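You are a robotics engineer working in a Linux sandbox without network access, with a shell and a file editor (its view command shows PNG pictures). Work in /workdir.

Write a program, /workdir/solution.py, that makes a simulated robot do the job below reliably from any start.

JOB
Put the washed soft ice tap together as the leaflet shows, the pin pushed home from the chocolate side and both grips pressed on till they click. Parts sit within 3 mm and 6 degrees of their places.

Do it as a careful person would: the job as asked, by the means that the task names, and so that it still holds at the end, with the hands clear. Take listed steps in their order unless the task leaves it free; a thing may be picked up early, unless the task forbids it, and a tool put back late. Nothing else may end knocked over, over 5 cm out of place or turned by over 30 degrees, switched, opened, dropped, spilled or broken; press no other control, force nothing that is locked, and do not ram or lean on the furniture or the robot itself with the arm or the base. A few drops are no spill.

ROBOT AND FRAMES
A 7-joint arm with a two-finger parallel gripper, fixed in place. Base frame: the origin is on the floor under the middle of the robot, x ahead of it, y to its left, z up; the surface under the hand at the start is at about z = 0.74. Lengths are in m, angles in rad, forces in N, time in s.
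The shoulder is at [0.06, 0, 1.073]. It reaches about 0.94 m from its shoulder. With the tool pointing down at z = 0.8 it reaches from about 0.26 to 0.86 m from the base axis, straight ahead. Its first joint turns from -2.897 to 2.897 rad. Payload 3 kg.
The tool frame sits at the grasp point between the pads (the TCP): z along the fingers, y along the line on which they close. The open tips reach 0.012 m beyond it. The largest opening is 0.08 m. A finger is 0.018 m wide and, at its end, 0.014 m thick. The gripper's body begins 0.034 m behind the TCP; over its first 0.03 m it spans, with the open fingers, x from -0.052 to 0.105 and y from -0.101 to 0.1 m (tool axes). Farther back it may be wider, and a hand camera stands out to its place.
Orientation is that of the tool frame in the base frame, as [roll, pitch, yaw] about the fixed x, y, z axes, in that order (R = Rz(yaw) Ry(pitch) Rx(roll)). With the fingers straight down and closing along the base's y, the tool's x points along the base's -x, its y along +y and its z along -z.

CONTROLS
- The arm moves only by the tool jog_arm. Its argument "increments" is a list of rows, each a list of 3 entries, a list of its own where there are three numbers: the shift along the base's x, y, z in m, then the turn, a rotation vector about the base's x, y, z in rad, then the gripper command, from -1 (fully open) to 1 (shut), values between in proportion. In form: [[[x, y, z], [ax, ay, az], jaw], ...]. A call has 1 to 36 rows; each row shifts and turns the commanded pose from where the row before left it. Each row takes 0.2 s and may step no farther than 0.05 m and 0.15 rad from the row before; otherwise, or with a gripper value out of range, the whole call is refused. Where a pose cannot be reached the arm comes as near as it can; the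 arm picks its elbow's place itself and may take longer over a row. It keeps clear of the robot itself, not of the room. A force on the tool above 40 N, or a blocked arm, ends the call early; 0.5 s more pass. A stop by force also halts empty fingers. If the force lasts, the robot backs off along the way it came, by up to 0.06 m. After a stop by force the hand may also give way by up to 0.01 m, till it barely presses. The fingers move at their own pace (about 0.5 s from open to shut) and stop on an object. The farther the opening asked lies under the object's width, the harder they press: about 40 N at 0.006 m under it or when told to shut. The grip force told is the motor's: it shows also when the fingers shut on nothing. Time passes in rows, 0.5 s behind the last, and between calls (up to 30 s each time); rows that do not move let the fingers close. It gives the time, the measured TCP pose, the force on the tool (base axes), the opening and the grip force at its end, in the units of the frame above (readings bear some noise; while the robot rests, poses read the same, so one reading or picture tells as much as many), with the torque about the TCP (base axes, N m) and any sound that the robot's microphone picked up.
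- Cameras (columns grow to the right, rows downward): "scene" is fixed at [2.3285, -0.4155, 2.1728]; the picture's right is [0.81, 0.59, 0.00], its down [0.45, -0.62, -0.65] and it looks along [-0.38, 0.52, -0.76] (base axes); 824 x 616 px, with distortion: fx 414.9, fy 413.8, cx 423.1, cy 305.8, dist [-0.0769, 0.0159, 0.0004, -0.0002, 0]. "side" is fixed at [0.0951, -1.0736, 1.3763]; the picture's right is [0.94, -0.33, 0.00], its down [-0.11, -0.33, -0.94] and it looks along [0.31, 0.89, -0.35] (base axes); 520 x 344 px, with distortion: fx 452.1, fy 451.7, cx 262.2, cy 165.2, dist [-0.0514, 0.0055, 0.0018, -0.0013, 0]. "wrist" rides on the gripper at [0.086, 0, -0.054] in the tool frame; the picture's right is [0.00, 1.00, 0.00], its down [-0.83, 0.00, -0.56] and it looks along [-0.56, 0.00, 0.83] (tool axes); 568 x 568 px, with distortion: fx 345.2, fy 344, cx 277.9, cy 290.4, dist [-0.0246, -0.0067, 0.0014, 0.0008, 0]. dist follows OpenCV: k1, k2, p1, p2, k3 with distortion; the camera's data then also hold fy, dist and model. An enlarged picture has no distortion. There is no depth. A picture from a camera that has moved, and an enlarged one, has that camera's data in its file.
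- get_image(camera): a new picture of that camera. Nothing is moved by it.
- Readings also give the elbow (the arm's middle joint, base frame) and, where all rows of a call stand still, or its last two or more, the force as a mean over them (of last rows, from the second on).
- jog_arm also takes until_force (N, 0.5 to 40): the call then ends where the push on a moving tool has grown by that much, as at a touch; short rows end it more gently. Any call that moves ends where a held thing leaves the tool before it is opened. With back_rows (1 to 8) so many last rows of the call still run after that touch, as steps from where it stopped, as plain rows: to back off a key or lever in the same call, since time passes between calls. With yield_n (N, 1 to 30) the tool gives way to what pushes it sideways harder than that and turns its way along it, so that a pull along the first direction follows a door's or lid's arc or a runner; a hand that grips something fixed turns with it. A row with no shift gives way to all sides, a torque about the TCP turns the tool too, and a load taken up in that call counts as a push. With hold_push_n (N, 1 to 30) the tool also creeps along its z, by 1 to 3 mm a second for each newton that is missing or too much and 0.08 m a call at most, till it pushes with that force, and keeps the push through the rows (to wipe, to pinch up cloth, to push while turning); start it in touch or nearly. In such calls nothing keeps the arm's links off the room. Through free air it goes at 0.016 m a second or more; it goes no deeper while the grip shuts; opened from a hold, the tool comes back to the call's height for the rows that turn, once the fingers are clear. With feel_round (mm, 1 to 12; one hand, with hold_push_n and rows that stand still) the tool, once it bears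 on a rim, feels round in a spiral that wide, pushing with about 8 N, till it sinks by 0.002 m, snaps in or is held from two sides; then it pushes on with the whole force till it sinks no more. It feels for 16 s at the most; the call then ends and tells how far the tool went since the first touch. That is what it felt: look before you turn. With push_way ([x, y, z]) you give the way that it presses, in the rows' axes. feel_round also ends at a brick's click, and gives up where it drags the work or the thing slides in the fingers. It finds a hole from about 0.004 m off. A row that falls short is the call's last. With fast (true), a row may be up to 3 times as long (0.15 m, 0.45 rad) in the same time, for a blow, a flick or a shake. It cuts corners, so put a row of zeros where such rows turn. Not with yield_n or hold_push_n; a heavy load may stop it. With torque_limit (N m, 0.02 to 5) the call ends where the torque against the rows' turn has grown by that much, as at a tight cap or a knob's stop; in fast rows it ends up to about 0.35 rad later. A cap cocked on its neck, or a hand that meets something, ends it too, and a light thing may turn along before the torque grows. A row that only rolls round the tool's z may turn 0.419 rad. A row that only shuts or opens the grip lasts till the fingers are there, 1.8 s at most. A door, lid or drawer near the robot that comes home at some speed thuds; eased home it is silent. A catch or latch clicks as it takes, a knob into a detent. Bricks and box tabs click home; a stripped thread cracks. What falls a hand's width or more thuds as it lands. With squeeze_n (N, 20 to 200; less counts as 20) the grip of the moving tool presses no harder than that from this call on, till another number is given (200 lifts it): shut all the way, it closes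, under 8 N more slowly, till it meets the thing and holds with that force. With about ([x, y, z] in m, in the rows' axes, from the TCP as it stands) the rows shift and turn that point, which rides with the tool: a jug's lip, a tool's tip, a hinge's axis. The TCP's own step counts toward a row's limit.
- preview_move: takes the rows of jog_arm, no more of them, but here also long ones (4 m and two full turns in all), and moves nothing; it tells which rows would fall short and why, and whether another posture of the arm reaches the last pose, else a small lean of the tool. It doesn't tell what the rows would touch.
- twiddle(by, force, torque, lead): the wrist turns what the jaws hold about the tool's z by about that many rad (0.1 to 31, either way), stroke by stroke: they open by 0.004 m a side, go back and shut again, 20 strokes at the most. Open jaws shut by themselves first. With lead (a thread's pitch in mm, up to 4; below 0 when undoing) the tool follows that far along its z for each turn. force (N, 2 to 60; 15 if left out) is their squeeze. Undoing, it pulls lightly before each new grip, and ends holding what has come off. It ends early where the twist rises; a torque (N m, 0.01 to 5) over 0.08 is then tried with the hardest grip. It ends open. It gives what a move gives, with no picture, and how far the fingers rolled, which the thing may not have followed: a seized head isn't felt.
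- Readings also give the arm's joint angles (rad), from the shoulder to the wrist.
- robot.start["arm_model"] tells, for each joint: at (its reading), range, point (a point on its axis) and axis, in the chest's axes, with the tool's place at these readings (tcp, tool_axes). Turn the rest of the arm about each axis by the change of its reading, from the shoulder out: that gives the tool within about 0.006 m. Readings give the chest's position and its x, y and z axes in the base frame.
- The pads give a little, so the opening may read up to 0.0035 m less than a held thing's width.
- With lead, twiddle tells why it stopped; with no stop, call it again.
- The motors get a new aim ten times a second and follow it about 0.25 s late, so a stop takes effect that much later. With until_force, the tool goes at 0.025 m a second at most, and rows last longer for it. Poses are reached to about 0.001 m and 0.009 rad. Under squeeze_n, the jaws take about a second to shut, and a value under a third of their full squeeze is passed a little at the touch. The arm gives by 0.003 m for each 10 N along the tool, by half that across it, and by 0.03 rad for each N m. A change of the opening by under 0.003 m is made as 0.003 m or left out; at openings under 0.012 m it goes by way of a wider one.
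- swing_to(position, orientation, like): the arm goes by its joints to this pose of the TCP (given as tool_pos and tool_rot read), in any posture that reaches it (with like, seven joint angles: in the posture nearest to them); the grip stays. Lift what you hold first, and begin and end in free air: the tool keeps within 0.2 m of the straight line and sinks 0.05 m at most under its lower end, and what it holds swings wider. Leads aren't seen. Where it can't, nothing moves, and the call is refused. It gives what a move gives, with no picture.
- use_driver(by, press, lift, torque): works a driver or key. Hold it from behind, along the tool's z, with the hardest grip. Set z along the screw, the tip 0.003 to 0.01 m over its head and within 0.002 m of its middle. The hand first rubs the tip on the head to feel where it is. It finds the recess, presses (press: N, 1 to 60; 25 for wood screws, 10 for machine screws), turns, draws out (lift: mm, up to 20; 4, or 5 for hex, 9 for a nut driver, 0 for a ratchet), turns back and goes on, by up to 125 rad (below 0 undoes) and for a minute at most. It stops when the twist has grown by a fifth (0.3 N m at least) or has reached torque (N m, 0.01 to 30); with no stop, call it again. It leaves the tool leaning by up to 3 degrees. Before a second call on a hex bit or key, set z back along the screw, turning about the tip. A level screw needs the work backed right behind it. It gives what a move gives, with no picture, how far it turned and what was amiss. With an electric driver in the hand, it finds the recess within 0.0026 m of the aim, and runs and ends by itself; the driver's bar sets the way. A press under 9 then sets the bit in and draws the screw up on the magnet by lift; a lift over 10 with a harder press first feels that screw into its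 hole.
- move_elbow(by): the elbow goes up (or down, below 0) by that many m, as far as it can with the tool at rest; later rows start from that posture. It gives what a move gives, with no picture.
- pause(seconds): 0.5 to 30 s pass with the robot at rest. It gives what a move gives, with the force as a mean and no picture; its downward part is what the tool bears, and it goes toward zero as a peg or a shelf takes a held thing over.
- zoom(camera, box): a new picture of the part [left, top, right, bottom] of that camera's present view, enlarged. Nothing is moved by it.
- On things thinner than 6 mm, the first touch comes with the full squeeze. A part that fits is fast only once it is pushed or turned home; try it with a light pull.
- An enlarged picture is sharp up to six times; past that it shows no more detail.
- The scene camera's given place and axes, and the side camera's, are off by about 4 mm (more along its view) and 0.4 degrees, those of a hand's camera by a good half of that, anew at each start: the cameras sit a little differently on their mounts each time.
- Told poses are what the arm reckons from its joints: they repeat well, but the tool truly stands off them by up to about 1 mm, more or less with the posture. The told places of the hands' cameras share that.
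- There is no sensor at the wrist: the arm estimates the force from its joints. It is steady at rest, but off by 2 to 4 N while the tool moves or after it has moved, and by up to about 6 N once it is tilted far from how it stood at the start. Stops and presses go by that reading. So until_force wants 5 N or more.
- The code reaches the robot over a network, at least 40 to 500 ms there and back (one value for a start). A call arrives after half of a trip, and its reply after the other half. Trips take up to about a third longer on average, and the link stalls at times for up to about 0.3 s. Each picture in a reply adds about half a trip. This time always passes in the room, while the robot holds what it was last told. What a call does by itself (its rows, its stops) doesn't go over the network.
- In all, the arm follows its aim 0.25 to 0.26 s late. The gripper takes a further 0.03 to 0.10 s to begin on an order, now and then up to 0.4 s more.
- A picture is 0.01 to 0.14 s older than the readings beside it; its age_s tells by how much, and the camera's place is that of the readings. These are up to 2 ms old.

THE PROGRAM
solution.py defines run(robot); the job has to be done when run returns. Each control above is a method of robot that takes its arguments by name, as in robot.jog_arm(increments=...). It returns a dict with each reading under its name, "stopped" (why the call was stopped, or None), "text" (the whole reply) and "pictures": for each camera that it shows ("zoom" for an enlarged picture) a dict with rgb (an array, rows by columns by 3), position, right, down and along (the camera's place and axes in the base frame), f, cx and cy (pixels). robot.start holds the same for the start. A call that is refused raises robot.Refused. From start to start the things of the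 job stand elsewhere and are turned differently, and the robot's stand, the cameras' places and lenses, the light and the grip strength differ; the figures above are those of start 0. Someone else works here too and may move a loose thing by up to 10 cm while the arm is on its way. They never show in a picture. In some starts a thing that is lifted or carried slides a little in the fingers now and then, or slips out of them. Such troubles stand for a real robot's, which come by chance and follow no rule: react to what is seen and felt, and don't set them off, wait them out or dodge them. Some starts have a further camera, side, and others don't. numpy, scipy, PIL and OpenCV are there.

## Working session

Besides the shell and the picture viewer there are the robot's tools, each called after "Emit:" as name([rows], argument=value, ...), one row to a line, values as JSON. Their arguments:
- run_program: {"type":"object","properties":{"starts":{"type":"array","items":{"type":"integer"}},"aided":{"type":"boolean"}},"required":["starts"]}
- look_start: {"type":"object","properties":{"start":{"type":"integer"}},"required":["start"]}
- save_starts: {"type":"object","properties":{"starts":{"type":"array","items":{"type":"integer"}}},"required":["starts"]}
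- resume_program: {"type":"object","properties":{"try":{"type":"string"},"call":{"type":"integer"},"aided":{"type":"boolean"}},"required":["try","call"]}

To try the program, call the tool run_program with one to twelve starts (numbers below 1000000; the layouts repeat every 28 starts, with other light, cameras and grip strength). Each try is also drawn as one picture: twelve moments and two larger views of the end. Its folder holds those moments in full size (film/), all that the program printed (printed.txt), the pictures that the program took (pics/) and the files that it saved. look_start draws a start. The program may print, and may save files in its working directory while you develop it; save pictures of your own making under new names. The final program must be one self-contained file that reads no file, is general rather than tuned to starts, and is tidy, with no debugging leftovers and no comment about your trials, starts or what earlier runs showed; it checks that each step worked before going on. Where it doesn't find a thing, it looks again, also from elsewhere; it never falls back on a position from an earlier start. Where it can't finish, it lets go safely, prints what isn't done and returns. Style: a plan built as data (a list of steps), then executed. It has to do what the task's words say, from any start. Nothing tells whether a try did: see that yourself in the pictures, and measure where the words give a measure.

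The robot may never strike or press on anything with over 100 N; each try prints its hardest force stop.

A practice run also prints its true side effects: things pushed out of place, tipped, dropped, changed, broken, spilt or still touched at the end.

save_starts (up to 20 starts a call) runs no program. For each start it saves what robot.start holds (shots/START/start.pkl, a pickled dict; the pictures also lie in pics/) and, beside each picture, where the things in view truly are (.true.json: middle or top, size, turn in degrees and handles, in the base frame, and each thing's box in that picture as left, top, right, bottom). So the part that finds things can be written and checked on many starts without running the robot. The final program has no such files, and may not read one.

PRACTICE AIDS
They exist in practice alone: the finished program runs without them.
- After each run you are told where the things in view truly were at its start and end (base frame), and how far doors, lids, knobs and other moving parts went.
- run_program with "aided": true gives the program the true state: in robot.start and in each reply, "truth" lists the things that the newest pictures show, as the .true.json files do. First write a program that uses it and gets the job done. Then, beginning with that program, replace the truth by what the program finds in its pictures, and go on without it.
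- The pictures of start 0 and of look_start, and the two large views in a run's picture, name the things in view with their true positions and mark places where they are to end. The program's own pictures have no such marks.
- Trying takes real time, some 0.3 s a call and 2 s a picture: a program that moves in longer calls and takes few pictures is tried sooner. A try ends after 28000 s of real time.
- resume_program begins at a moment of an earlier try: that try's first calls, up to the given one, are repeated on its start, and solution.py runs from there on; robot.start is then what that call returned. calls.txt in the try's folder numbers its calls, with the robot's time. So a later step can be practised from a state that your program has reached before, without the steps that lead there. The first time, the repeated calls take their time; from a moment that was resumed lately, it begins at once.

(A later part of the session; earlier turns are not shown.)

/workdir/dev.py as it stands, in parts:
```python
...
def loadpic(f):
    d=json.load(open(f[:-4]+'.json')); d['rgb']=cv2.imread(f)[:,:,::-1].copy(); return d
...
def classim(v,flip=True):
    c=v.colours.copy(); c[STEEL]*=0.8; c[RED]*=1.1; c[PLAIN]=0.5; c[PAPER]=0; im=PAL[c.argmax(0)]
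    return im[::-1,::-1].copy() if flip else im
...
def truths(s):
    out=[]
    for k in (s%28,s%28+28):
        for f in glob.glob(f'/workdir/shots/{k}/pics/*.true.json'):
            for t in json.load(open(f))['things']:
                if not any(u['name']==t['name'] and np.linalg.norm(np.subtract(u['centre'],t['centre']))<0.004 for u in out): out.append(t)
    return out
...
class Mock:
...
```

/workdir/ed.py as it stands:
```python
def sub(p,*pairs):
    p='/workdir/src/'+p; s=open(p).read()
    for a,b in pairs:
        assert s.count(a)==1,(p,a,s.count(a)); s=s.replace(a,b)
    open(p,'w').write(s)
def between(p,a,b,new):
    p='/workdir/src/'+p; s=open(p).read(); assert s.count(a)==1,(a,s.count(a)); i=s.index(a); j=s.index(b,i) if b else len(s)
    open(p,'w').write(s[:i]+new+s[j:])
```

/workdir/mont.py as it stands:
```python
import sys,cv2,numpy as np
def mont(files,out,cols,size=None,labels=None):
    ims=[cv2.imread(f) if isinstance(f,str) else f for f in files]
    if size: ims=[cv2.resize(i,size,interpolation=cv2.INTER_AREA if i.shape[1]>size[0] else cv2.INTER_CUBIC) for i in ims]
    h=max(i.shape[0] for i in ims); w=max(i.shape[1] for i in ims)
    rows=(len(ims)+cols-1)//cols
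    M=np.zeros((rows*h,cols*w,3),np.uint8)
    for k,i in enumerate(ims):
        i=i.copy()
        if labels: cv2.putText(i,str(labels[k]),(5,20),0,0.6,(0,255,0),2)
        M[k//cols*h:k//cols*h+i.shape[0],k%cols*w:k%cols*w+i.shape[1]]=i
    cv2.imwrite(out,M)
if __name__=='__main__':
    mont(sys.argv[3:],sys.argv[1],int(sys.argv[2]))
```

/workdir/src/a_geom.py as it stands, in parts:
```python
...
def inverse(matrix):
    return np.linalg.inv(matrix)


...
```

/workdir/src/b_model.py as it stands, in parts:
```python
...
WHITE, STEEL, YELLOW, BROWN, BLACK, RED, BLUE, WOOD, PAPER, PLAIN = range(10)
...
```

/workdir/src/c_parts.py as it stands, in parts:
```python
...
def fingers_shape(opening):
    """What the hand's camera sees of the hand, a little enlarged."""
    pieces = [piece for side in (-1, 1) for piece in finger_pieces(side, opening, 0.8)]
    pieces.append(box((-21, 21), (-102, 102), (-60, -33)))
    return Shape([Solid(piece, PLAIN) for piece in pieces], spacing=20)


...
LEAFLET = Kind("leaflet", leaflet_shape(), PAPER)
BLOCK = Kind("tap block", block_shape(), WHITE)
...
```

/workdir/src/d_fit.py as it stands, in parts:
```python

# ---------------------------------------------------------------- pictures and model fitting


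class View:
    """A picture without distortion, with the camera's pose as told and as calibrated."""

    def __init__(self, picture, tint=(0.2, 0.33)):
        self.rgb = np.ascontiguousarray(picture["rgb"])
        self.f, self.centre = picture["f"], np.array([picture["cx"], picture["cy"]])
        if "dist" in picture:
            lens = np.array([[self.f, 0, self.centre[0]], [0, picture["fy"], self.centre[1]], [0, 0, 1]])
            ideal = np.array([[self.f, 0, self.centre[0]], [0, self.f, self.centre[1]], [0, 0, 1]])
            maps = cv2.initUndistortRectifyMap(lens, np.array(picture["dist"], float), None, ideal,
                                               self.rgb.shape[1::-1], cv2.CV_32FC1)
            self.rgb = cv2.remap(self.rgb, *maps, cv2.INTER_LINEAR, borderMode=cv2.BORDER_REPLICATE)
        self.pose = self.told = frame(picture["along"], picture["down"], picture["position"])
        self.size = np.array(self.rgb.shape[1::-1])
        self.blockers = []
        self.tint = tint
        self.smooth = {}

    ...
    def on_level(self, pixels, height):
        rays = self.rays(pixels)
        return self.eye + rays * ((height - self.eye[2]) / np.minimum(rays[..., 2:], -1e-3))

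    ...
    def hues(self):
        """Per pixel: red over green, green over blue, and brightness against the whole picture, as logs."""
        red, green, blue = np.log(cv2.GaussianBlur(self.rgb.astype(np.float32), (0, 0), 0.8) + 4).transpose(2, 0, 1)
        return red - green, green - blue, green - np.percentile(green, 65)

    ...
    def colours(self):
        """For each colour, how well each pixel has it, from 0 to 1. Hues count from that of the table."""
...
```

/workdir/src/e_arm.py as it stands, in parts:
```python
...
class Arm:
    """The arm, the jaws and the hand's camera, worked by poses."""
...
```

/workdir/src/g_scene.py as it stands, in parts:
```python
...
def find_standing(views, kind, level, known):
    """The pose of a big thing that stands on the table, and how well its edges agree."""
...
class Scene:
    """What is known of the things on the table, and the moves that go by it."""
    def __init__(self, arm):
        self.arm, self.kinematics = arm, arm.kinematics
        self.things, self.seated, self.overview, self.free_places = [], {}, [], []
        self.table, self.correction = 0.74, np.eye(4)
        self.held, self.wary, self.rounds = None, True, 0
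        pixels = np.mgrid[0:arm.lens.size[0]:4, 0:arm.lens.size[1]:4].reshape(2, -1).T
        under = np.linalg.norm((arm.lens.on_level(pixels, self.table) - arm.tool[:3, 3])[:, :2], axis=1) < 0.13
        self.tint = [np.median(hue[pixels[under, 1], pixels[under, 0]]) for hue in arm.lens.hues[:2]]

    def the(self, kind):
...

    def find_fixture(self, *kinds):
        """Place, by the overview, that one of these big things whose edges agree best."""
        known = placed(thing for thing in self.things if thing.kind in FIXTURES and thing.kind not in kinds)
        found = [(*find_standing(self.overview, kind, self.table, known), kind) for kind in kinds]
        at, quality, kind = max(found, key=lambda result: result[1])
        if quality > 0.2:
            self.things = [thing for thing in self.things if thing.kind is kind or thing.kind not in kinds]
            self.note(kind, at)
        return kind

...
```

View /tmp/m.png

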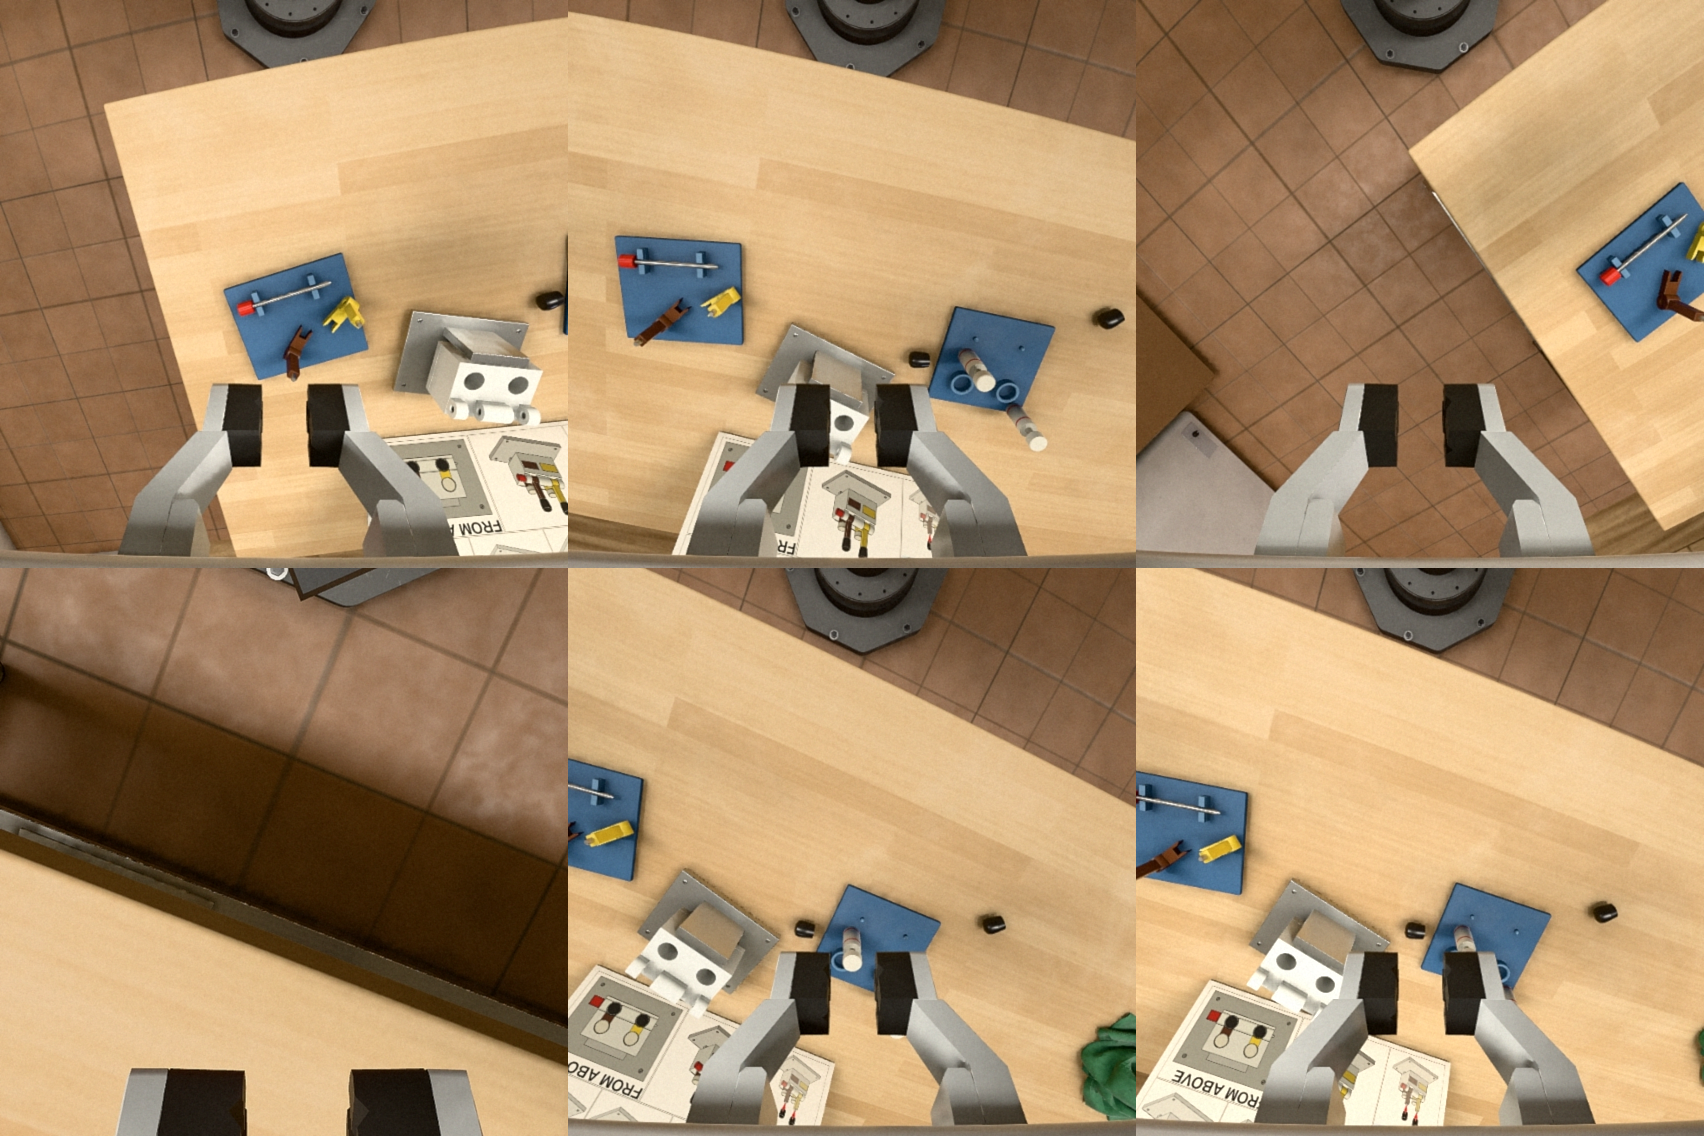

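```bash
cd /workdir && cat > t40.py <<'E'
from dev import *
d='runs/025_start71/pics/'
v0=View(loadpic(d+'000_wrist.png'))
tool=np.array([0.2407,0.3017,1.0225])
pixels = np.mgrid[0:568:4, 0:568:4].reshape(2, -1).T
under = np.linalg.norm((v0.on_level(pixels, .74) - tool)[:, :2], axis=1) < 0.13
tint=[np.median(h[pixels[under,1],pixels[under,0]]) for h in v0.hues[:2]]
print(tint)
vs=[View(loadpic(d+f'{k:03d}_wrist.png'),tint) for k in (3,6,8)]
print([[np.median(h[150:250,200:400]) for h in v.hues[:2]] for v in vs])
im=v0.rgb[:,:,::-1].copy()
for p in pixels[under]: cv2.circle(im,tuple(int(x) for x in p),1,(0,255,0))
mont([im,classim(vs[0],False),classim(vs[1],False)],'/tmp/m.png',3)
E
python3 t40.py
```

```text
[np.float32(0.2554674), np.float32(0.27766347)]
[[np.float32(0.17711258), np.float32(0.29535604)], [np.float32(0.18967843), np.float32(0.31107998)], [np.float32(0.23429847), np.float32(0.3180704)]]
```

View /tmp/m.png

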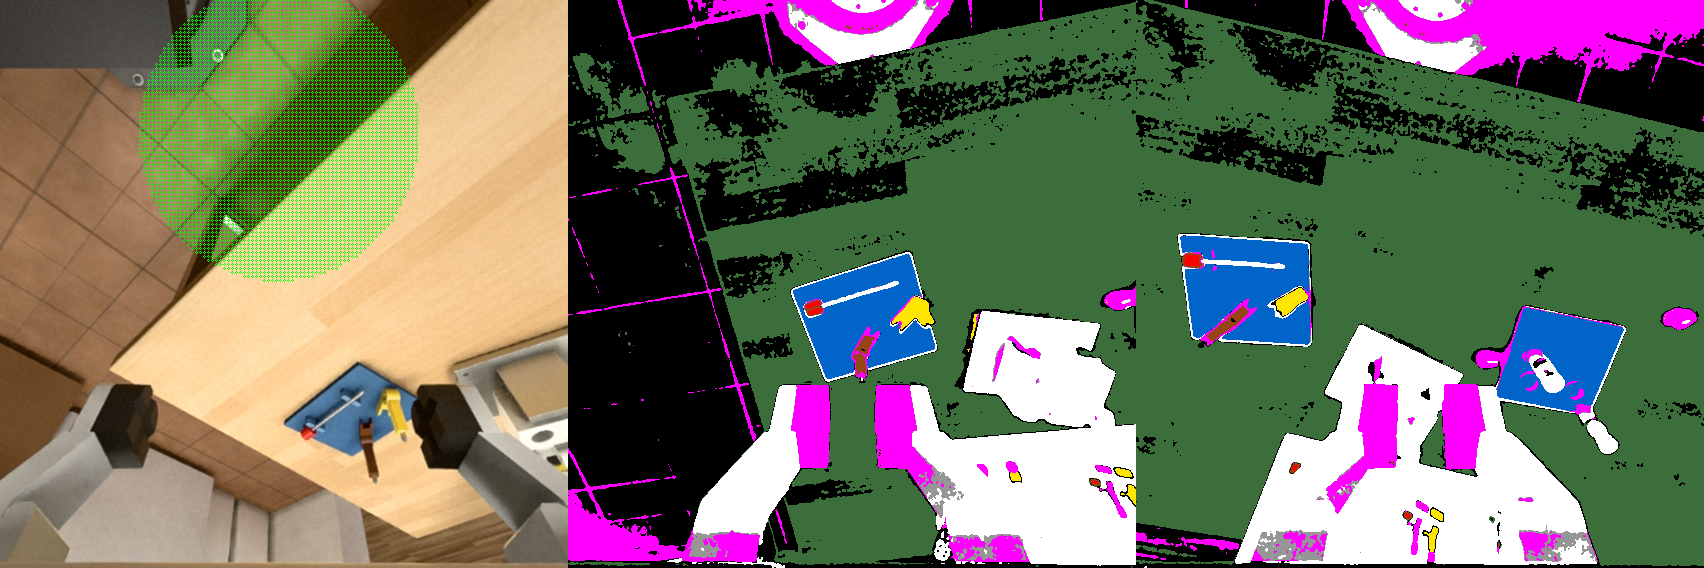

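```bash
cd /workdir && cat >> t40.py <<'E'
print([(t['name'],np.round(t['centre'],3),t.get('turn')) for t in truths(71) if 'block' in t['name'] or 'leaf' in t['name']])
for tn in (tint,[0.18,0.30]):
    vs=[View(loadpic(d+f'{k:03d}_wrist.png'),tn) for k in (3,6,8)]
    m=Mock(15); S=Scene(Arm(m))
    for v in vs: v.blockers=[(fingers_shape(0.014),v.told@inverse(S.arm.mount))]
    for n in (1,3):
        S.overview=vs[:n]; S.things=[]
        at,q=find_standing(S.overview,LEAFLET,.74,[]); print(n,'leaf',at[:3,3] if at is not None else None,q)
        at2,q=find_standing(S.overview,BLOCK,.74,[(LEAFLET.shape,at)] if q>0.2 else []); print(n,'block',at2[:3,3],q)
        at2,q=find_standing(S.overview,BLOCK,.74,[]); print(n,'block alone',at2[:3,3],q)
E
python3 t40.py; cat src/c_parts.py | sed -n 1,136p
```

```text
[np.float32(0.2554674), np.float32(0.27766347)]
[[np.float32(0.17711258), np.float32(0.29535604)], [np.float32(0.18967843), np.float32(0.31107998)], [np.float32(0.23429847), np.float32(0.3180704)]]
[('soft ice tap block', array([0.53, 0.64, 0.8 ]), None)]
1 leaf [0.5  0.78 0.74] 0.29647517235362536
1 block [0.29 0.18 0.74] 0.726952698548818
1 block alone [0.52 0.64 0.74] 0.7740841439628264
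3 leaf [0.55 0.79 0.74] 0.30130194235247026
3 block [0.2  0.29 0.74] 0.3988939522471123
3 block alone [0.52 0.64 0.74] 0.7384380295989914
1 leaf [0.69 0.81 0.74] 0.8906369532647137
1 block [0.52 0.64 0.74] 0.77621049296221
1 block alone [0.56 0.73 0.74] 0.3336933807891047
3 leaf [0.66 0.81 0.74] 0.21630048303649094
3 block [0.52 0.64 0.74] 0.7363240236798669
3 block alone [0.52 0.64 0.74] 0.7371520394898655


# ---------------------------------------------------------------- the things on the table (sizes in mm)

PLATE_TOP, DECK, BORE_FLOOR = 12.5, 98, 48
PIVOT_Y, PIVOT_Z = -21.5, 109.1
BORE_X, BORE_Y = 28, 12.5
BLOCK_HALF = 52
BOARD_TOP = 10
STEM_TOP = 57


def valve_shape():
    """Origin under the foot, z toward the head."""
    return Shape([Solid(lathe([(9.5, 0), (12, 3), (12, 49.7)]), WHITE),
                  Solid(lathe([(5, 48), (5, 68)], 24), WHITE),
                  Solid(lathe([(12, 66), (12, 77), (11, 78)]), WHITE)],
                 [mark(ring(12.05, height), RED, out=way * Z)
                  for height, way in ((8.2, -1), (10.3, 1), (36.2, -1), (38.3, 1))])


def lever_shape(colour):
    """Origin in the hub, x along the pin, y toward the fork, z along the stem."""
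    prong = ((5.6, 27), (9, 27), (9, 43), (7.7, 43), (5.6, 38))
    return Shape([Solid(along_x(lathe([(11, -9), (11, 9)])), colour),
                  Solid(rounded_box((-7, 7), (-6, 6), (5, STEM_TOP), 1.7), colour),
                  Solid(box((-9, 9), (5, 28.3), (-10.8, 0)), colour),
                  *[Solid([(side * x, y, z) for x, y in prong for z in (-10.8, 0)], colour) for side in (-1, 1)],
                  Solid(lathe([(3.5, 55), (3.5, 64.8), (2.4, 67)], 24), STEEL)],
                 [mark(along_x(ring(4.9, side * 9)), PLAIN, side * X) for side in (-1, 1)])


def pin_shape():
    """Origin under the head, z toward the tip."""
    return Shape([Solid(lathe([(8, -20), (9, -19), (9, -1), (8, 0)]), RED),
                  Solid(lathe([(3, -1), (3, 102), (1.2, 109)], 24), STEEL)], spacing=2)


def grip_shape():
    """Origin in the mouth of the hole, z toward the dome."""
    return Shape([Solid(lathe([(10.4, 0), (11.8, 11.7), (12.3, 18.5), (11, 24.5), (6, 27.6)]), BLACK)],
                 [mark(ring(5.3, 0), PLAIN, -Z)], spacing=2)


def block_shape():
    """Origin under the plate's middle, x toward the chocolate side, y toward the back."""
    front = -37.5
    solids = [Solid(box((-BLOCK_HALF, BLOCK_HALF), (front, 35.4), (38.6, DECK)), WHITE)]
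    marks, patches = [], []
    pivot = np.array([0, PIVOT_Y, PIVOT_Z])
    for low, high in ((-BLOCK_HALF, -37.7), (-18.3, 18.3), (37.7, BLOCK_HALF)):
        solids.append(Solid(along_x(lathe([(11, low), (11, high)])) + pivot, WHITE))
        solids.append(Solid(box((low, high), (PIVOT_Y - 8.8, PIVOT_Y + 8.8), (DECK - 0.1, PIVOT_Z - 6)), WHITE))
        marks += [mark(along_x(ring(4.85, x)) + pivot, PLAIN, way) for x, way in ((low, -X), (high, X))]
    for side, colour in ((-1, YELLOW), (1, BROWN)):
        bore = np.array([side * BORE_X, BORE_Y, DECK])
        marks.append(mark(ring(12.4, 0) + bore, PLAIN, Z))
        patches.append(Solid(lathe([(12.4, -1), (12.4, 1)], 16) + bore, BLACK))
        label = [(side * x, front, z) for x, z in ((5, 61.8), (49, 61.8), (49, 84), (5, 84))]
        marks.append(mark(label, colour, -Y))
        patches.append(Solid(box((side * 5, side * 49), (front - 1, front + 1), (61.8, 84)), colour))
    solids.append(Solid(box((-35.8, 35.8), (35.4, 47), (PLATE_TOP, 91.9)), STEEL))
    return Shape(solids, marks, patches, [Solid(box((-85, 85), (-65, 65), (0, PLATE_TOP)), STEEL)],
                 spacing=4, dots=900)


def valve_board_shape():
    seats = [Solid(lathe([(17, 5), (17, 22)], 24) + (x, 35, 0), BLUE) for x in (-35, 35)]
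    pegs = [Solid(lathe([(3, 5), (3, 15)], 8) + (x, -35, 0), BLUE) for x in (-35, 35)]
    return Shape([Solid(box((-75, 75), (-75, 75), (0, BOARD_TOP)), BLUE), *seats, *pegs],
                 [mark(ring(12.7, 22) + (x, 35, 0), PLAIN, Z) for x in (-35, 35)], spacing=5, dots=700)


def lever_board_shape():
    cradles = [Solid(box((x - 4, x + 4), (-62, -28), (5, 24)), BLUE) for x in (-35, 43)]
    return Shape([Solid(box((-85, 85), (-75, 75), (0, BOARD_TOP)), BLUE), *cradles], spacing=5, dots=700)


def leaflet_shape():
    """Origin under the middle of the stand, whose printed face looks along -y."""
    return Shape([Solid([(x, y, z) for x in (-210, 210) for y, z in ((-96.5, 0), (96.5, 0), (38, 265))], PAPER)],
                 spacing=9, dots=900)


def finger_pieces(side, opening, grown=0.0):
    """One finger in the tool's frame: the tip with the pad, and the shank that leans outward from it."""
    def piece(sections):
        return [(x * (half + grown), side * (opening / 2 / MM + y), z)
                for z, half, inner, outer in sections for x in (-1, 1) for y in (inner - grown, outer + grown)]
    return [piece([(11.5 + grown, 9, 0, 14), (-8 - grown, 9.5, 0, 15)]),
            piece([(-8, 9.5, 3, 15), (-24, 10.5, 11, 26), (-40, 10.5, 2, 26)])]


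@lru_cache(maxsize=None)
def fingers_shape(opening):
    """What the hand's camera sees of the hand, a little enlarged."""
    pieces = [piece for side in (-1, 1) for piece in finger_pieces(side, opening, 0.8)]
    pieces.append(box((-21, 21), (-102, 102), (-60, -33)))
    return Shape([Solid(piece, PLAIN) for piece in pieces], spacing=20)


@dataclass(frozen=True, eq=False)
class Kind:
    """A sort of thing: its model, the colour that it is found by, and whether it is turned about its z."""
    name: str
    shape: Shape
    colour: int
    turned: bool = False

    def nearest(self, target, at):
        """The pose that looks like the target and takes the least turn from the given one."""
        return frame(target[:3, 2], at[:3, 1], target[:3, 3]) if self.turned else target


@dataclass(eq=False)
class Thing:
    kind: Kind
    at: np.ndarray

    @property
    def middle(self):
        return apply(self.at, self.kind.shape.middle)


LEAFLET = Kind("leaflet", leaflet_shape(), PAPER)
BLOCK = Kind("tap block", block_shape(), WHITE)
LEVER_BOARD = Kind("lever board", lever_board_shape(), BLUE)
VALVE_BOARD = Kind("valve board", valve_board_shape(), BLUE)
VALVE = Kind("valve", valve_shape(), WHITE, turned=True)
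VANILLA = Kind("vanilla lever", lever_shape(YELLOW), YELLOW)
CHOCOLATE = Kind("chocolate lever", lever_shape(BROWN), BROWN)
PIN = Kind("pin", pin_shape(), RED, turned=True)
GRIP = Kind("grip", grip_shape(), BLACK, turned=True)
FIXTURES = (LEAFLET, BLOCK, LEVER_BOARD, VALVE_BOARD)
LEVERS = (VANILLA, CHOCOLATE)
PARTS = (VALVE, VALVE, *LEVERS, PIN, GRIP, GRIP)
```

```bash
cd /workdir && python3 - <<'E'
from dev import *
for s in (15,0,8):
    for t in truths(s):
        print(s,{k:v for k,v in t.items() if k!='box'}) if not any(w in t['name'] for w in ('valve','lever','pin')) else None
E
ls runs | tr '\n' ' '; cat tail_spy.py tail_dev.py
```

```text
15 {'name': 'soft ice tap block', 'centre': [0.526, 0.644, 0.8], 'size': [0.17, 0.13, 0.119], 'yaw': 119.0, 'tilt': 0, 'foot_top_z': [0.74, 0.859]}
0 {'name': 'soft ice tap block', 'centre': [0.642, 0.143, 0.8], 'size': [0.17, 0.13, 0.119], 'yaw': -161.0, 'tilt': 0, 'foot_top_z': [0.74, 0.859]}
8 {'name': 'soft ice tap block', 'centre': [0.632, 0.164, 0.8], 'size': [0.17, 0.13, 0.119], 'yaw': 119.0, 'tilt': 0, 'foot_top_z': [0.74, 0.859]}
003_start0 004_start0 005_start0 006_start0 007_start0 007_start13 007_start19 007_start2 008_start0 008_start1 008_start2 008_start3 008_start4 008_start5 008_start6 008_start7 008_start8 008_start9 009_start0 010_start0 011_start0 011_start1 012_start11 012_start13 012_start15 012_start16 012_start17 012_start18 012_start2 012_start4 012_start6 012_start7 012_start8 012_start9 013_start0 014_start0 015_start0 016_start0 017_start0 018_start0 019_start0 020_start0 021_start0 021_start18 022_start1 022_start11 022_start13 022_start18 022_start2 022_start8 023_start18 023_start31 023_start32 023_start33 023_start34 023_start35 023_start37 023_start38 023_start40 024_start42 024_start43 024_start44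 024_start45 024_start47 024_start48 024_start49 024_start50 024_start51 024_start52 024_start53 024_start54 025_start43 025_start53 025_start55 025_start56 025_start57 025_start58 025_start64 025_start67 025_start68 025_start69 025_start71 025_start74 
import pickle, time, builtins
np.set_printoptions(precision=2, suppress=True, linewidth=200)
LOG = open('log.txt', 'w')
def log(*a): builtins.print(*a, file=LOG, flush=True)
class Spy:
    def __init__(s, robot):
        s.r, s.start, s.Refused, s.truth, s.n = robot, robot.start, robot.Refused, [], 0
        s.note(robot.start)
    def note(s, o):
        for t in o.get('truth') or []:
            s.truth = [u for u in s.truth if not (u['name'] == t['name'] and np.linalg.norm(np.subtract(u['centre'], t['centre'])) < 0.004)] + [t]
    def __getattr__(s, name):
        def call(**k):
            try: o = getattr(s.r, name)(**k)
            except s.Refused as e:
                log('   REFUSED', name, e); raise
            s.note(o); s.n += 1; s.last = o
            if 'tool_pos' in o and name not in ('zoom', 'get_image'):
                extra = {a: b for a, b in k.items() if a not in ('increments', 'position', 'orientation', 'like')}
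                log(f"   {s.n} {o['time_s']:.0f}s {name[:5]} {len(k.get('increments', []))} {extra or ''} p{np.array(o['tool_pos']) * 1000} F{np.array(o['force']).round(1)} w{o['grip_width'] * 1000:.1f} g{o['grasp_force']:.0f}", o['stopped'] or '', {a: b for a, b in o.items() if a not in s.start and a not in ('truth','mean force') and 'joints allow' not in a} or '')
            return o
        return call
KINDS={'draw valve':VALVE,'vanilla lever':VANILLA,'chocolate lever':CHOCOLATE,'pivot pin':PIN,'lever grip':GRIP}

import sys, traceback
def _wrap_fit():
    g = globals(); bf = best_fit
    def spy_fit(views, shape, starts, *a, **k):
        at, q = bf(views, shape, starts, *a, **k)
        who = sys._getframe(1).f_code.co_name
        if who not in ('calibrate', 'find_standing') and at is not None:
            d = difference(at @ shift(shape.middle), starts[0] @ shift(shape.middle))
            mid = apply(at, shape.middle)
            T = [t for t in ROBOT.last.get('truth') or [] if (KINDS.get(t['name']) or BLOCK).shape is shape and (t['name'] in KINDS or 'block' in t['name'])]
            tr = min([(np.array(t['centre']) - mid) * 1000 for t in T], key=np.linalg.norm, default='')
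            log(f'  fit {who} q{q:.2f} at{(mid*1000).round(1)} tilt{np.degrees(angle(at[:3,2],Z)):.0f} d{(d[:3]*1000).round(1)}{np.degrees(d[3:]).round(1)}', tr if isinstance(tr, str) else f'true{tr.round(1)}')
        return at, q
    g['best_fit'] = spy_fit
_wrap_fit()
def _trace(cls, *names):
    for name in names:
        def wrap(f, name=name):
            def g(self, *a, **k):
                t0 = time.process_time()
                d = []
                for x in a:
                    if isinstance(x, Step): d.append(x.words)
                    elif isinstance(x, Kind): d.append(x.name)
                    elif isinstance(x, Grasp): d.append(f'grasp z{x.tool[:3,2].round(2)} p{(x.tool[:3,3]*1000).round()} c{x.cost:.1f}')
                    elif isinstance(x, Reach): d.append(f'reach z{x.tool[:3,2].round(2)} c{x.cost:.1f} o{x.opening*1000:.0f}')
                    elif isinstance(x, float): d.append(round(x, 3))
                    elif isinstance(x, np.ndarray) and x.size == 3: d.append((x*1000).round())
                name in ('miss', 'awkwardness') or log(f'{name.upper()}', *d, f'cpu{t0:.0f}')
                try: r = f(self, *a, **k)
                except Trouble as e:
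                    log(f'TROUBLE in {name}: {e}'); raise
                if isinstance(r, (bool, float, np.bool_, np.ndarray)): log(f'  {name} ->', np.round(r * 1000, 1) if name in ('miss', 'press') else r)
                return r
            return g
        setattr(cls, name, wrap(getattr(cls, name)))
_trace(Fitter, 'draw_near', 'awkwardness', 'miss', 'pick', 'grasp', 'put', 'set_down', 'insert', 'press', 'is_home', 'push', 'recover')
_trace(Scene, 'survey', 'measure_block', 'examine', 'look_about', 'find_parts')
_fl = Scene.forget_loose
def _dump(sc):
    pickle.dump(dict(things=[(t.kind.name, t.at) for t in sc.things], seated={FITTINGS.index(k): sc.things.index(v) for k, v in sc.seated.items()}, table=sc.table, free=sc.free_places, joints=sc.arm.joints), open(f'scene{ROBOT.n}.pkl', 'wb')); _fl(sc)
Scene.forget_loose = _dump
_run = run
def run(robot):
    global ROBOT
    ROBOT = Spy(robot); t0 = time.time()
    try: _run(ROBOT)
    except Exception:
        log(traceback.format_exc()); raise
    finally: print(f'calls {ROBOT.n} cpu {time.process_time():.0f} real {time.time()-t0:.0f}')
```

```bash
cd /workdir && cat > t41.py <<'E'
from dev import *
def overs(d):
    fs=sorted(glob.glob(d+'/pics/*.png')); out=[]
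    for f in fs:
        if os.path.basename(f).startswith('000'): continue
        if 'zoom' in f: break
        out.append(f)
    return out
RUNS=[d for d in sorted(glob.glob('runs/02[1-9]_*'))]
if __name__=='__main__':
  for d in RUNS:
    s=int(d.split('start')[1])
    v0=View(loadpic(d+'/pics/000_wrist.png')); fs=overs(d); vs=[View(loadpic(f)) for f in fs]
    m=Mock(0); mount=Arm(m).mount
    tool=(v0.told@inverse(mount))[:3,3]
    pixels = np.mgrid[0:568:4, 0:568:4].reshape(2, -1).T
    g=lambda v:[h[pixels[:,1],pixels[:,0]] for h in v.hues]
    under = np.linalg.norm((v0.on_level(pixels, .74) - tool)[:, :2], axis=1) < 0.13
    w,r,l=g(v0); old=np.array([np.median(w[under]),np.median(r[under])])
    sel=under&(l>np.percentile(l[under],60)); bright=np.array([np.median(w[sel]),np.median(r[sel])])
    b=[t for t in truths(s) if 'block' in t['name']][0]['centre']
    W=[];R=[]
    for v in vs:
        w,r,l=g(v); p=v.on_level(pixels,.74); k=(np.linalg.norm((p-b)[:,:2],axis=1)<0.3)&(w+r>0.3)&(l>-0.3)&(np.linalg.norm(p[:,:2],axis=1)>0.45)
        W+=list(w[k]);R+=list(r[k])
    tr=np.array([np.median(W),np.median(R)])
    v=vs[0]; w,r,l=g(v); p=v.on_level(pixels,.74); reach=np.linalg.norm(p[:,:2],axis=1)
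    k=(abs(reach-0.55)<0.12)&(l>-0.1)&(w+r>0.25); first=np.array([np.median(w[k]),np.median(r[k])])
    print(d[5:],len(fs),tr.round(2),'old',(old-tr).round(2),'bright',(bright-tr).round(2),'first',(first-tr).round(2))
E
python3 t41.py
```

```text
021_start0 3 [0.21 0.36] old [-0.01 -0.02] bright [-0.02 -0.04] first [-0.   -0.02]
021_start18 3 [0.14 0.31] old [-0.02 -0.03] bright [-0.02 -0.05] first [-0.02 -0.03]
022_start1 3 [0.23 0.38] old [-0.   -0.01] bright [-0.02 -0.03] first [-0.01 -0.01]
022_start11 3 [0.2 0.3] old [-0.01 -0.02] bright [-0.02 -0.03] first [-0.01 -0.02]
022_start13 3 [0.24 0.39] old [-0.01 -0.04] bright [-0.02 -0.05] first [-0.   -0.01]
022_start18 3 [0.14 0.31] old [-0.02 -0.03] bright [-0.02 -0.05] first [-0.02 -0.03]
022_start2 3 [0.06 0.3 ] old [ 0.01 -0.05] bright [-0.03 -0.06] first [-0.01 -0.02]
022_start8 3 [0.23 0.37] old [ 0.   -0.01] bright [-0.01 -0.02] first [-0.   -0.01]
023_start18 3 [0.14 0.31] old [-0.02 -0.03] bright [-0.02 -0.05] first [-0.02 -0.03]
023_start31 3 [0.24 0.36] old [-0.01 -0.02] bright [-0.02 -0.04] first [-0.   -0.01]
023_start32 3 [0.23 0.39] old [-0.02 -0.02] bright [-0.03 -0.04] first [-0.01 -0.02]
023_start33 3 [0.19 0.29] old [-0.02 -0.04] bright [-0.02 -0.04] first [-0.01 -0.02]
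023_start34 3 [0.18 0.33] old [ 0. -0.] bright [-0.01 -0.02] first [-0.01 -0.02]
023_start35 3 [0.25 0.42] old [-0.01 -0.03] bright [-0.03 -0.05] first [-0.01 -0.02]
023_start37 3 [0.21 0.38] old [-0.02 -0.03] bright [-0.03 -0.05] first [-0.   -0.01]
023_start38 3 [0.19 0.41] old [-0.01 -0.03] bright [-0.02 -0.04] first [-0.   -0.01]
023_start40 3 [0.17 0.33] old [-0.01 -0.03] bright [-0.03 -0.04] first [-0.01 -0.02]
024_start42 3 [0.19 0.36] old [-0.02 -0.03] bright [-0.02 -0.04] first [-0.01 -0.01]
024_start43 3 [0.18 0.28] old [-0.01 -0.02] bright [-0.02 -0.05] first [-0.09 -0.04]
024_start44 3 [0.29 0.4 ] old [-0.02 -0.04] bright [-0.03 -0.07] first [ 0.   -0.01]
024_start45 3 [0.23 0.35] old [-0.   -0.01] bright [-0.01 -0.02] first [-0.01 -0.02]
024_start47 3 [0.16 0.32] old [-0.01 -0.02] bright [-0.02 -0.03] first [-0.01 -0.01]
024_start48 3 [0.12 0.29] old [ 0.08 -0.03] bright [ 0.05 -0.07] first [-0.01 -0.02]
024_start49 3 [0.21 0.34] old [-0.   -0.01] bright [-0.02 -0.03] first [-0.   -0.01]
024_start50 3 [0.19 0.4 ] old [-0.01 -0.03] bright [-0.02 -0.04] first [-0.01 -0.02]
024_start51 3 [0.24 0.37] old [-0.02 -0.05] bright [-0.03 -0.06] first [-0.01 -0.03]
024_start52 3 [0.24 0.35] old [ 0.01 -0.02] bright [-0.02 -0.02] first [-0.01 -0.02]
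024_start53 3 [0.21 0.33] old [-0.01 -0.01] bright [-0.02 -0.03] first [-0.01 -0.02]
024_start54 3 [0.2  0.36] old [-0.01 -0.01] bright [-0.02 -0.04] first [-0.   -0.01]
025_start43 3 [0.18 0.28] old [-0.01 -0.02] bright [-0.02 -0.05] first [-0.09 -0.04]
025_start53 3 [0.21 0.33] old [-0.01 -0.01] bright [-0.02 -0.03] first [-0.01 -0.02]
025_start55 3 [0.19 0.37] old [-0.02 -0.02] bright [-0.02 -0.04] first [-0.01 -0.01]
025_start56 3 [0.22 0.35] old [-0.01 -0.02] bright [-0.02 -0.04] first [-0.   -0.01]
025_start57 3 [0.23 0.33] old [-0.02 -0.02] bright [-0.03 -0.05] first [-0.01 -0.03]
025_start58 3 [0.24 0.38] old [-0.01 -0.04] bright [-0.02 -0.05] first [-0.01 -0.02]
025_start64 3 [0.22 0.41] old [-0.01 -0.04] bright [-0.03 -0.06] first [-0.   -0.02]
025_start67 3 [0.21 0.34] old [ 0.08 -0.04] bright [-0.02 -0.06] first [-0.01 -0.02]
025_start68 3 [0.23 0.35] old [ 0.06 -0.04] bright [-0.01 -0.04] first [-0.02 -0.03]
025_start69 3 [0.22 0.46] old [ 0.   -0.02] bright [-0.02 -0.05] first [-0.01 -0.02]
025_start71 3 [0.19 0.32] old [ 0.06 -0.05] bright [-0.02 -0.06] first [-0.02 -0.03]
025_start74 3 [0.19 0.32] old [-0.02 -0.05] bright [-0.06 -0.06] first [-0.02 -0.03]
```

```bash
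cd /workdir && cp -r src /tmp/src_bak5 && python3 - <<'E'
from ed import *
sub('g_scene.py',
("""        pixels = np.mgrid[0:arm.lens.size[0]:4, 0:arm.lens.size[1]:4].reshape(2, -1).T
        under = np.linalg.norm((arm.lens.on_level(pixels, self.table) - arm.tool[:3, 3])[:, :2], axis=1) < 0.13
        self.tint = [np.median(hue[pixels[under, 1], pixels[under, 0]]) for hue in arm.lens.hues[:2]]
""","""        self.tint = USUAL_TINT
"""),
("""    def find_fixture(self, *kinds):""",'''    def take_tint(self):
        """Note the table's hues, as the overview shows them round the blue boards."""
        hues = []
        for view in self.overview:
            warm, rich, light = view.hues
            boards = cv2.dilate(cv2.erode(view.colours[BLUE], np.ones((15, 15))), np.ones((121, 121))) > 0.9
            hues.append(np.dstack([warm, rich])[boards & (warm + rich > 0.25) & (light > -0.15)])
        if sum(map(len, hues)) > 3000:
            self.tint = np.median(np.vstack(hues), 0) - (0.01, 0.02)
            for view in self.overview:
                view.tint = self.tint
                del view.colours

    def find_fixture(self, *kinds):'''))
sub('d_fit.py',("""class View:""","""USUAL_TINT = (0.2, 0.33)


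class View:"""),("tint=(0.2, 0.33)","tint=USUAL_TINT"),
("""# ---------------------------------------------------------------- pictures and model fitting


USUAL""","""# ---------------------------------------------------------------- pictures and model fitting

USUAL"""))
E
cat > t42.py <<'E'
from t41 import *
S0=Scene(Arm(Mock(0)))
def setup(d):
    S=Scene(S0.arm); vs=[View(loadpic(f)) for f in overs(d)]
    for v in vs: v.blockers=[(fingers_shape(0.014),v.told@inverse(S.arm.mount))]
    return S,vs
def berr(at,s):
    t=[t for t in truths(s) if 'block' in t['name']][0]
    return np.linalg.norm(at[:2,3]-t['centre'][:2])*1000
if __name__=='__main__':
  seen=set()
  for d in RUNS:
    s=int(d.split('start')[1])
    if s in seen: continue
    seen.add(s)
    S,vs=setup(d); out=[]
    for n in (1,3):
        S.overview=vs[:n]; S.take_tint()
        L,ql=find_standing(S.overview,LEAFLET,.74,[])
        for kn in ([(LEAFLET.shape,L)] if ql>0.2 else [],[]):
            B,q=find_standing(S.overview,BLOCK,.74,kn)
            out.append(f'B{q:.2f}/{berr(B,s):3.0f}' if B is not None else 'B none  ')
        out.append(f'L{ql:.2f} |')
    print(s,np.round(S.tint,2),*out,flush=True)
E
python3 t42.py
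```

```text
0 [0.2  0.34] B0.76/  1 B0.76/  1 L0.85 | B0.60/  1 B0.60/  1 L0.86 |
18 [0.13 0.28] B0.32/ 11 B0.32/ 11 L0.00 | B0.71/  6 B0.71/  6 L0.60 |
1 [0.22 0.35] B0.80/  4 B0.80/  4 L0.53 | B0.53/  4 B0.53/  4 L0.78 |
11 [0.19 0.28] B0.80/  3 B0.80/  3 L0.49 | B0.77/  3 B0.77/  3 L0.79 |
13 [0.23 0.37] B0.73/  2 B0.73/  2 L0.41 | B0.50/  4 B0.50/  4 L0.79 |
2 [0.05 0.28] B0.71/  2 B0.75/  2 L0.31 | B0.57/  2 B0.57/  2 L0.65 |
8 [0.21 0.35] B0.82/  4 B0.82/  4 L0.80 | B0.63/  4 B0.63/  4 L0.59 |
31 [0.23 0.34] B0.74/  1 B0.74/  1 L0.78 | B0.61/  2 B0.60/  2 L0.77 |
32 [0.21 0.37] B0.77/  2 B0.77/  2 L0.81 | B0.58/  2 B0.58/  2 L0.70 |
33 [0.18 0.26] B0.82/  1 B0.80/  1 L0.21 | B0.78/  1 B0.78/  1 L0.83 |
34 [0.17 0.31] B0.87/  2 B0.87/  2 L0.00 | B0.73/  2 B0.73/  2 L0.63 |
35 [0.24 0.4 ] B0.79/  3 B0.79/  3 L0.00 | B0.65/  2 B0.65/  2 L0.56 |
37 [0.2  0.35] B0.80/  4 B0.80/  4 L0.30 | B0.60/  4 B0.60/  4 L0.59 |
38 [0.18 0.38] B0.83/  3 B0.83/  3 L0.46 | B0.78/  3 B0.78/  3 L0.85 |
40 [0.16 0.31] B none   B0.71/  3 L0.31 | B0.68/  3 B0.68/  3 L0.50 |
42 [0.18 0.33] B0.72/  3 B0.72/  3 L0.37 | B0.51/  2 B0.51/  2 L0.54 |
43 [0.17 0.26] B0.70/  3 B0.70/  3 L0.00 | B0.62/  3 B0.62/  3 L0.64 |
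44 [0.29 0.38] B0.26/342 B0.26/342 L0.00 | B0.55/  1 B0.55/  1 L0.74 |
45 [0.22 0.32] B0.89/  2 B0.90/  2 L0.99 | B0.78/  2 B0.78/  2 L0.58 |
47 [0.14 0.3 ] B0.78/  2 B0.78/  2 L0.59 | B0.56/  2 B0.55/  2 L0.85 |
48 [0.11 0.28] B0.81/  2 B0.81/  2 L0.00 | B0.75/  2 B0.75/  2 L0.93 |
49 [0.2  0.32] B0.84/  2 B0.84/  2 L0.77 | B0.68/  2 B0.68/  2 L0.70 |
50 [0.18 0.37] B0.73/  3 B0.73/  3 L0.62 | B0.62/  3 B0.62/  3 L0.78 |
51 [0.23 0.35] B0.82/  1 B0.82/  1 L0.48 | B0.81/  1 B0.81/  1 L0.72 |
52 [0.23 0.33] B0.81/  2 B0.81/  2 L0.00 | B0.65/  1 B0.65/  1 L0.65 |
53 [0.21 0.31] B0.78/  2 B0.78/  2 L0.00 | B0.63/  3 B0.63/  3 L0.81 |
54 [0.19 0.33] B0.83/  4 B0.83/  4 L0.67 | B0.70/  4 B0.71/  4 L0.80 |
55 [0.18 0.35] B0.83/  1 B0.83/  1 L0.98 | B0.76/  1 B0.76/  1 L0.74 |
56 [0.21 0.32] B0.80/  3 B0.80/  3 L0.76 | B0.69/  2 B0.69/  2 L0.71 |
57 [0.22 0.3 ] B0.78/  4 B0.29/232 L1.00 | B0.60/  3 B0.60/  3 L0.88 |
58 [0.23 0.37] B0.73/  1 B0.73/  1 L0.00 | B0.71/  0 B0.71/  0 L0.62 |
64 [0.21 0.38] B0.80/  1 B0.80/  1 L0.65 | B0.59/  1 B0.59/  1 L0.68 |
67 [0.2  0.32] B0.69/  2 B0.69/  2 L0.39 | B0.74/  2 B0.74/  2 L0.75 |
68 [0.21 0.33] B0.76/  2 B0.76/  2 L0.00 | B0.68/  2 B0.68/  2 L0.88 |
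69 [0.21 0.43] B0.80/  2 B0.80/  2 L0.62 | B0.57/  3 B0.57/  3 L0.68 |
71 [0.18 0.3 ] B0.77/  4 B0.34/ 98 L0.90 | B0.74/  4 B0.74/  4 L0.20 |
74 [0.18 0.3 ] B0.34/ 30 B0.34/ 30 L0.00 | B0.59/  2 B0.59/  2 L0.67 |
```

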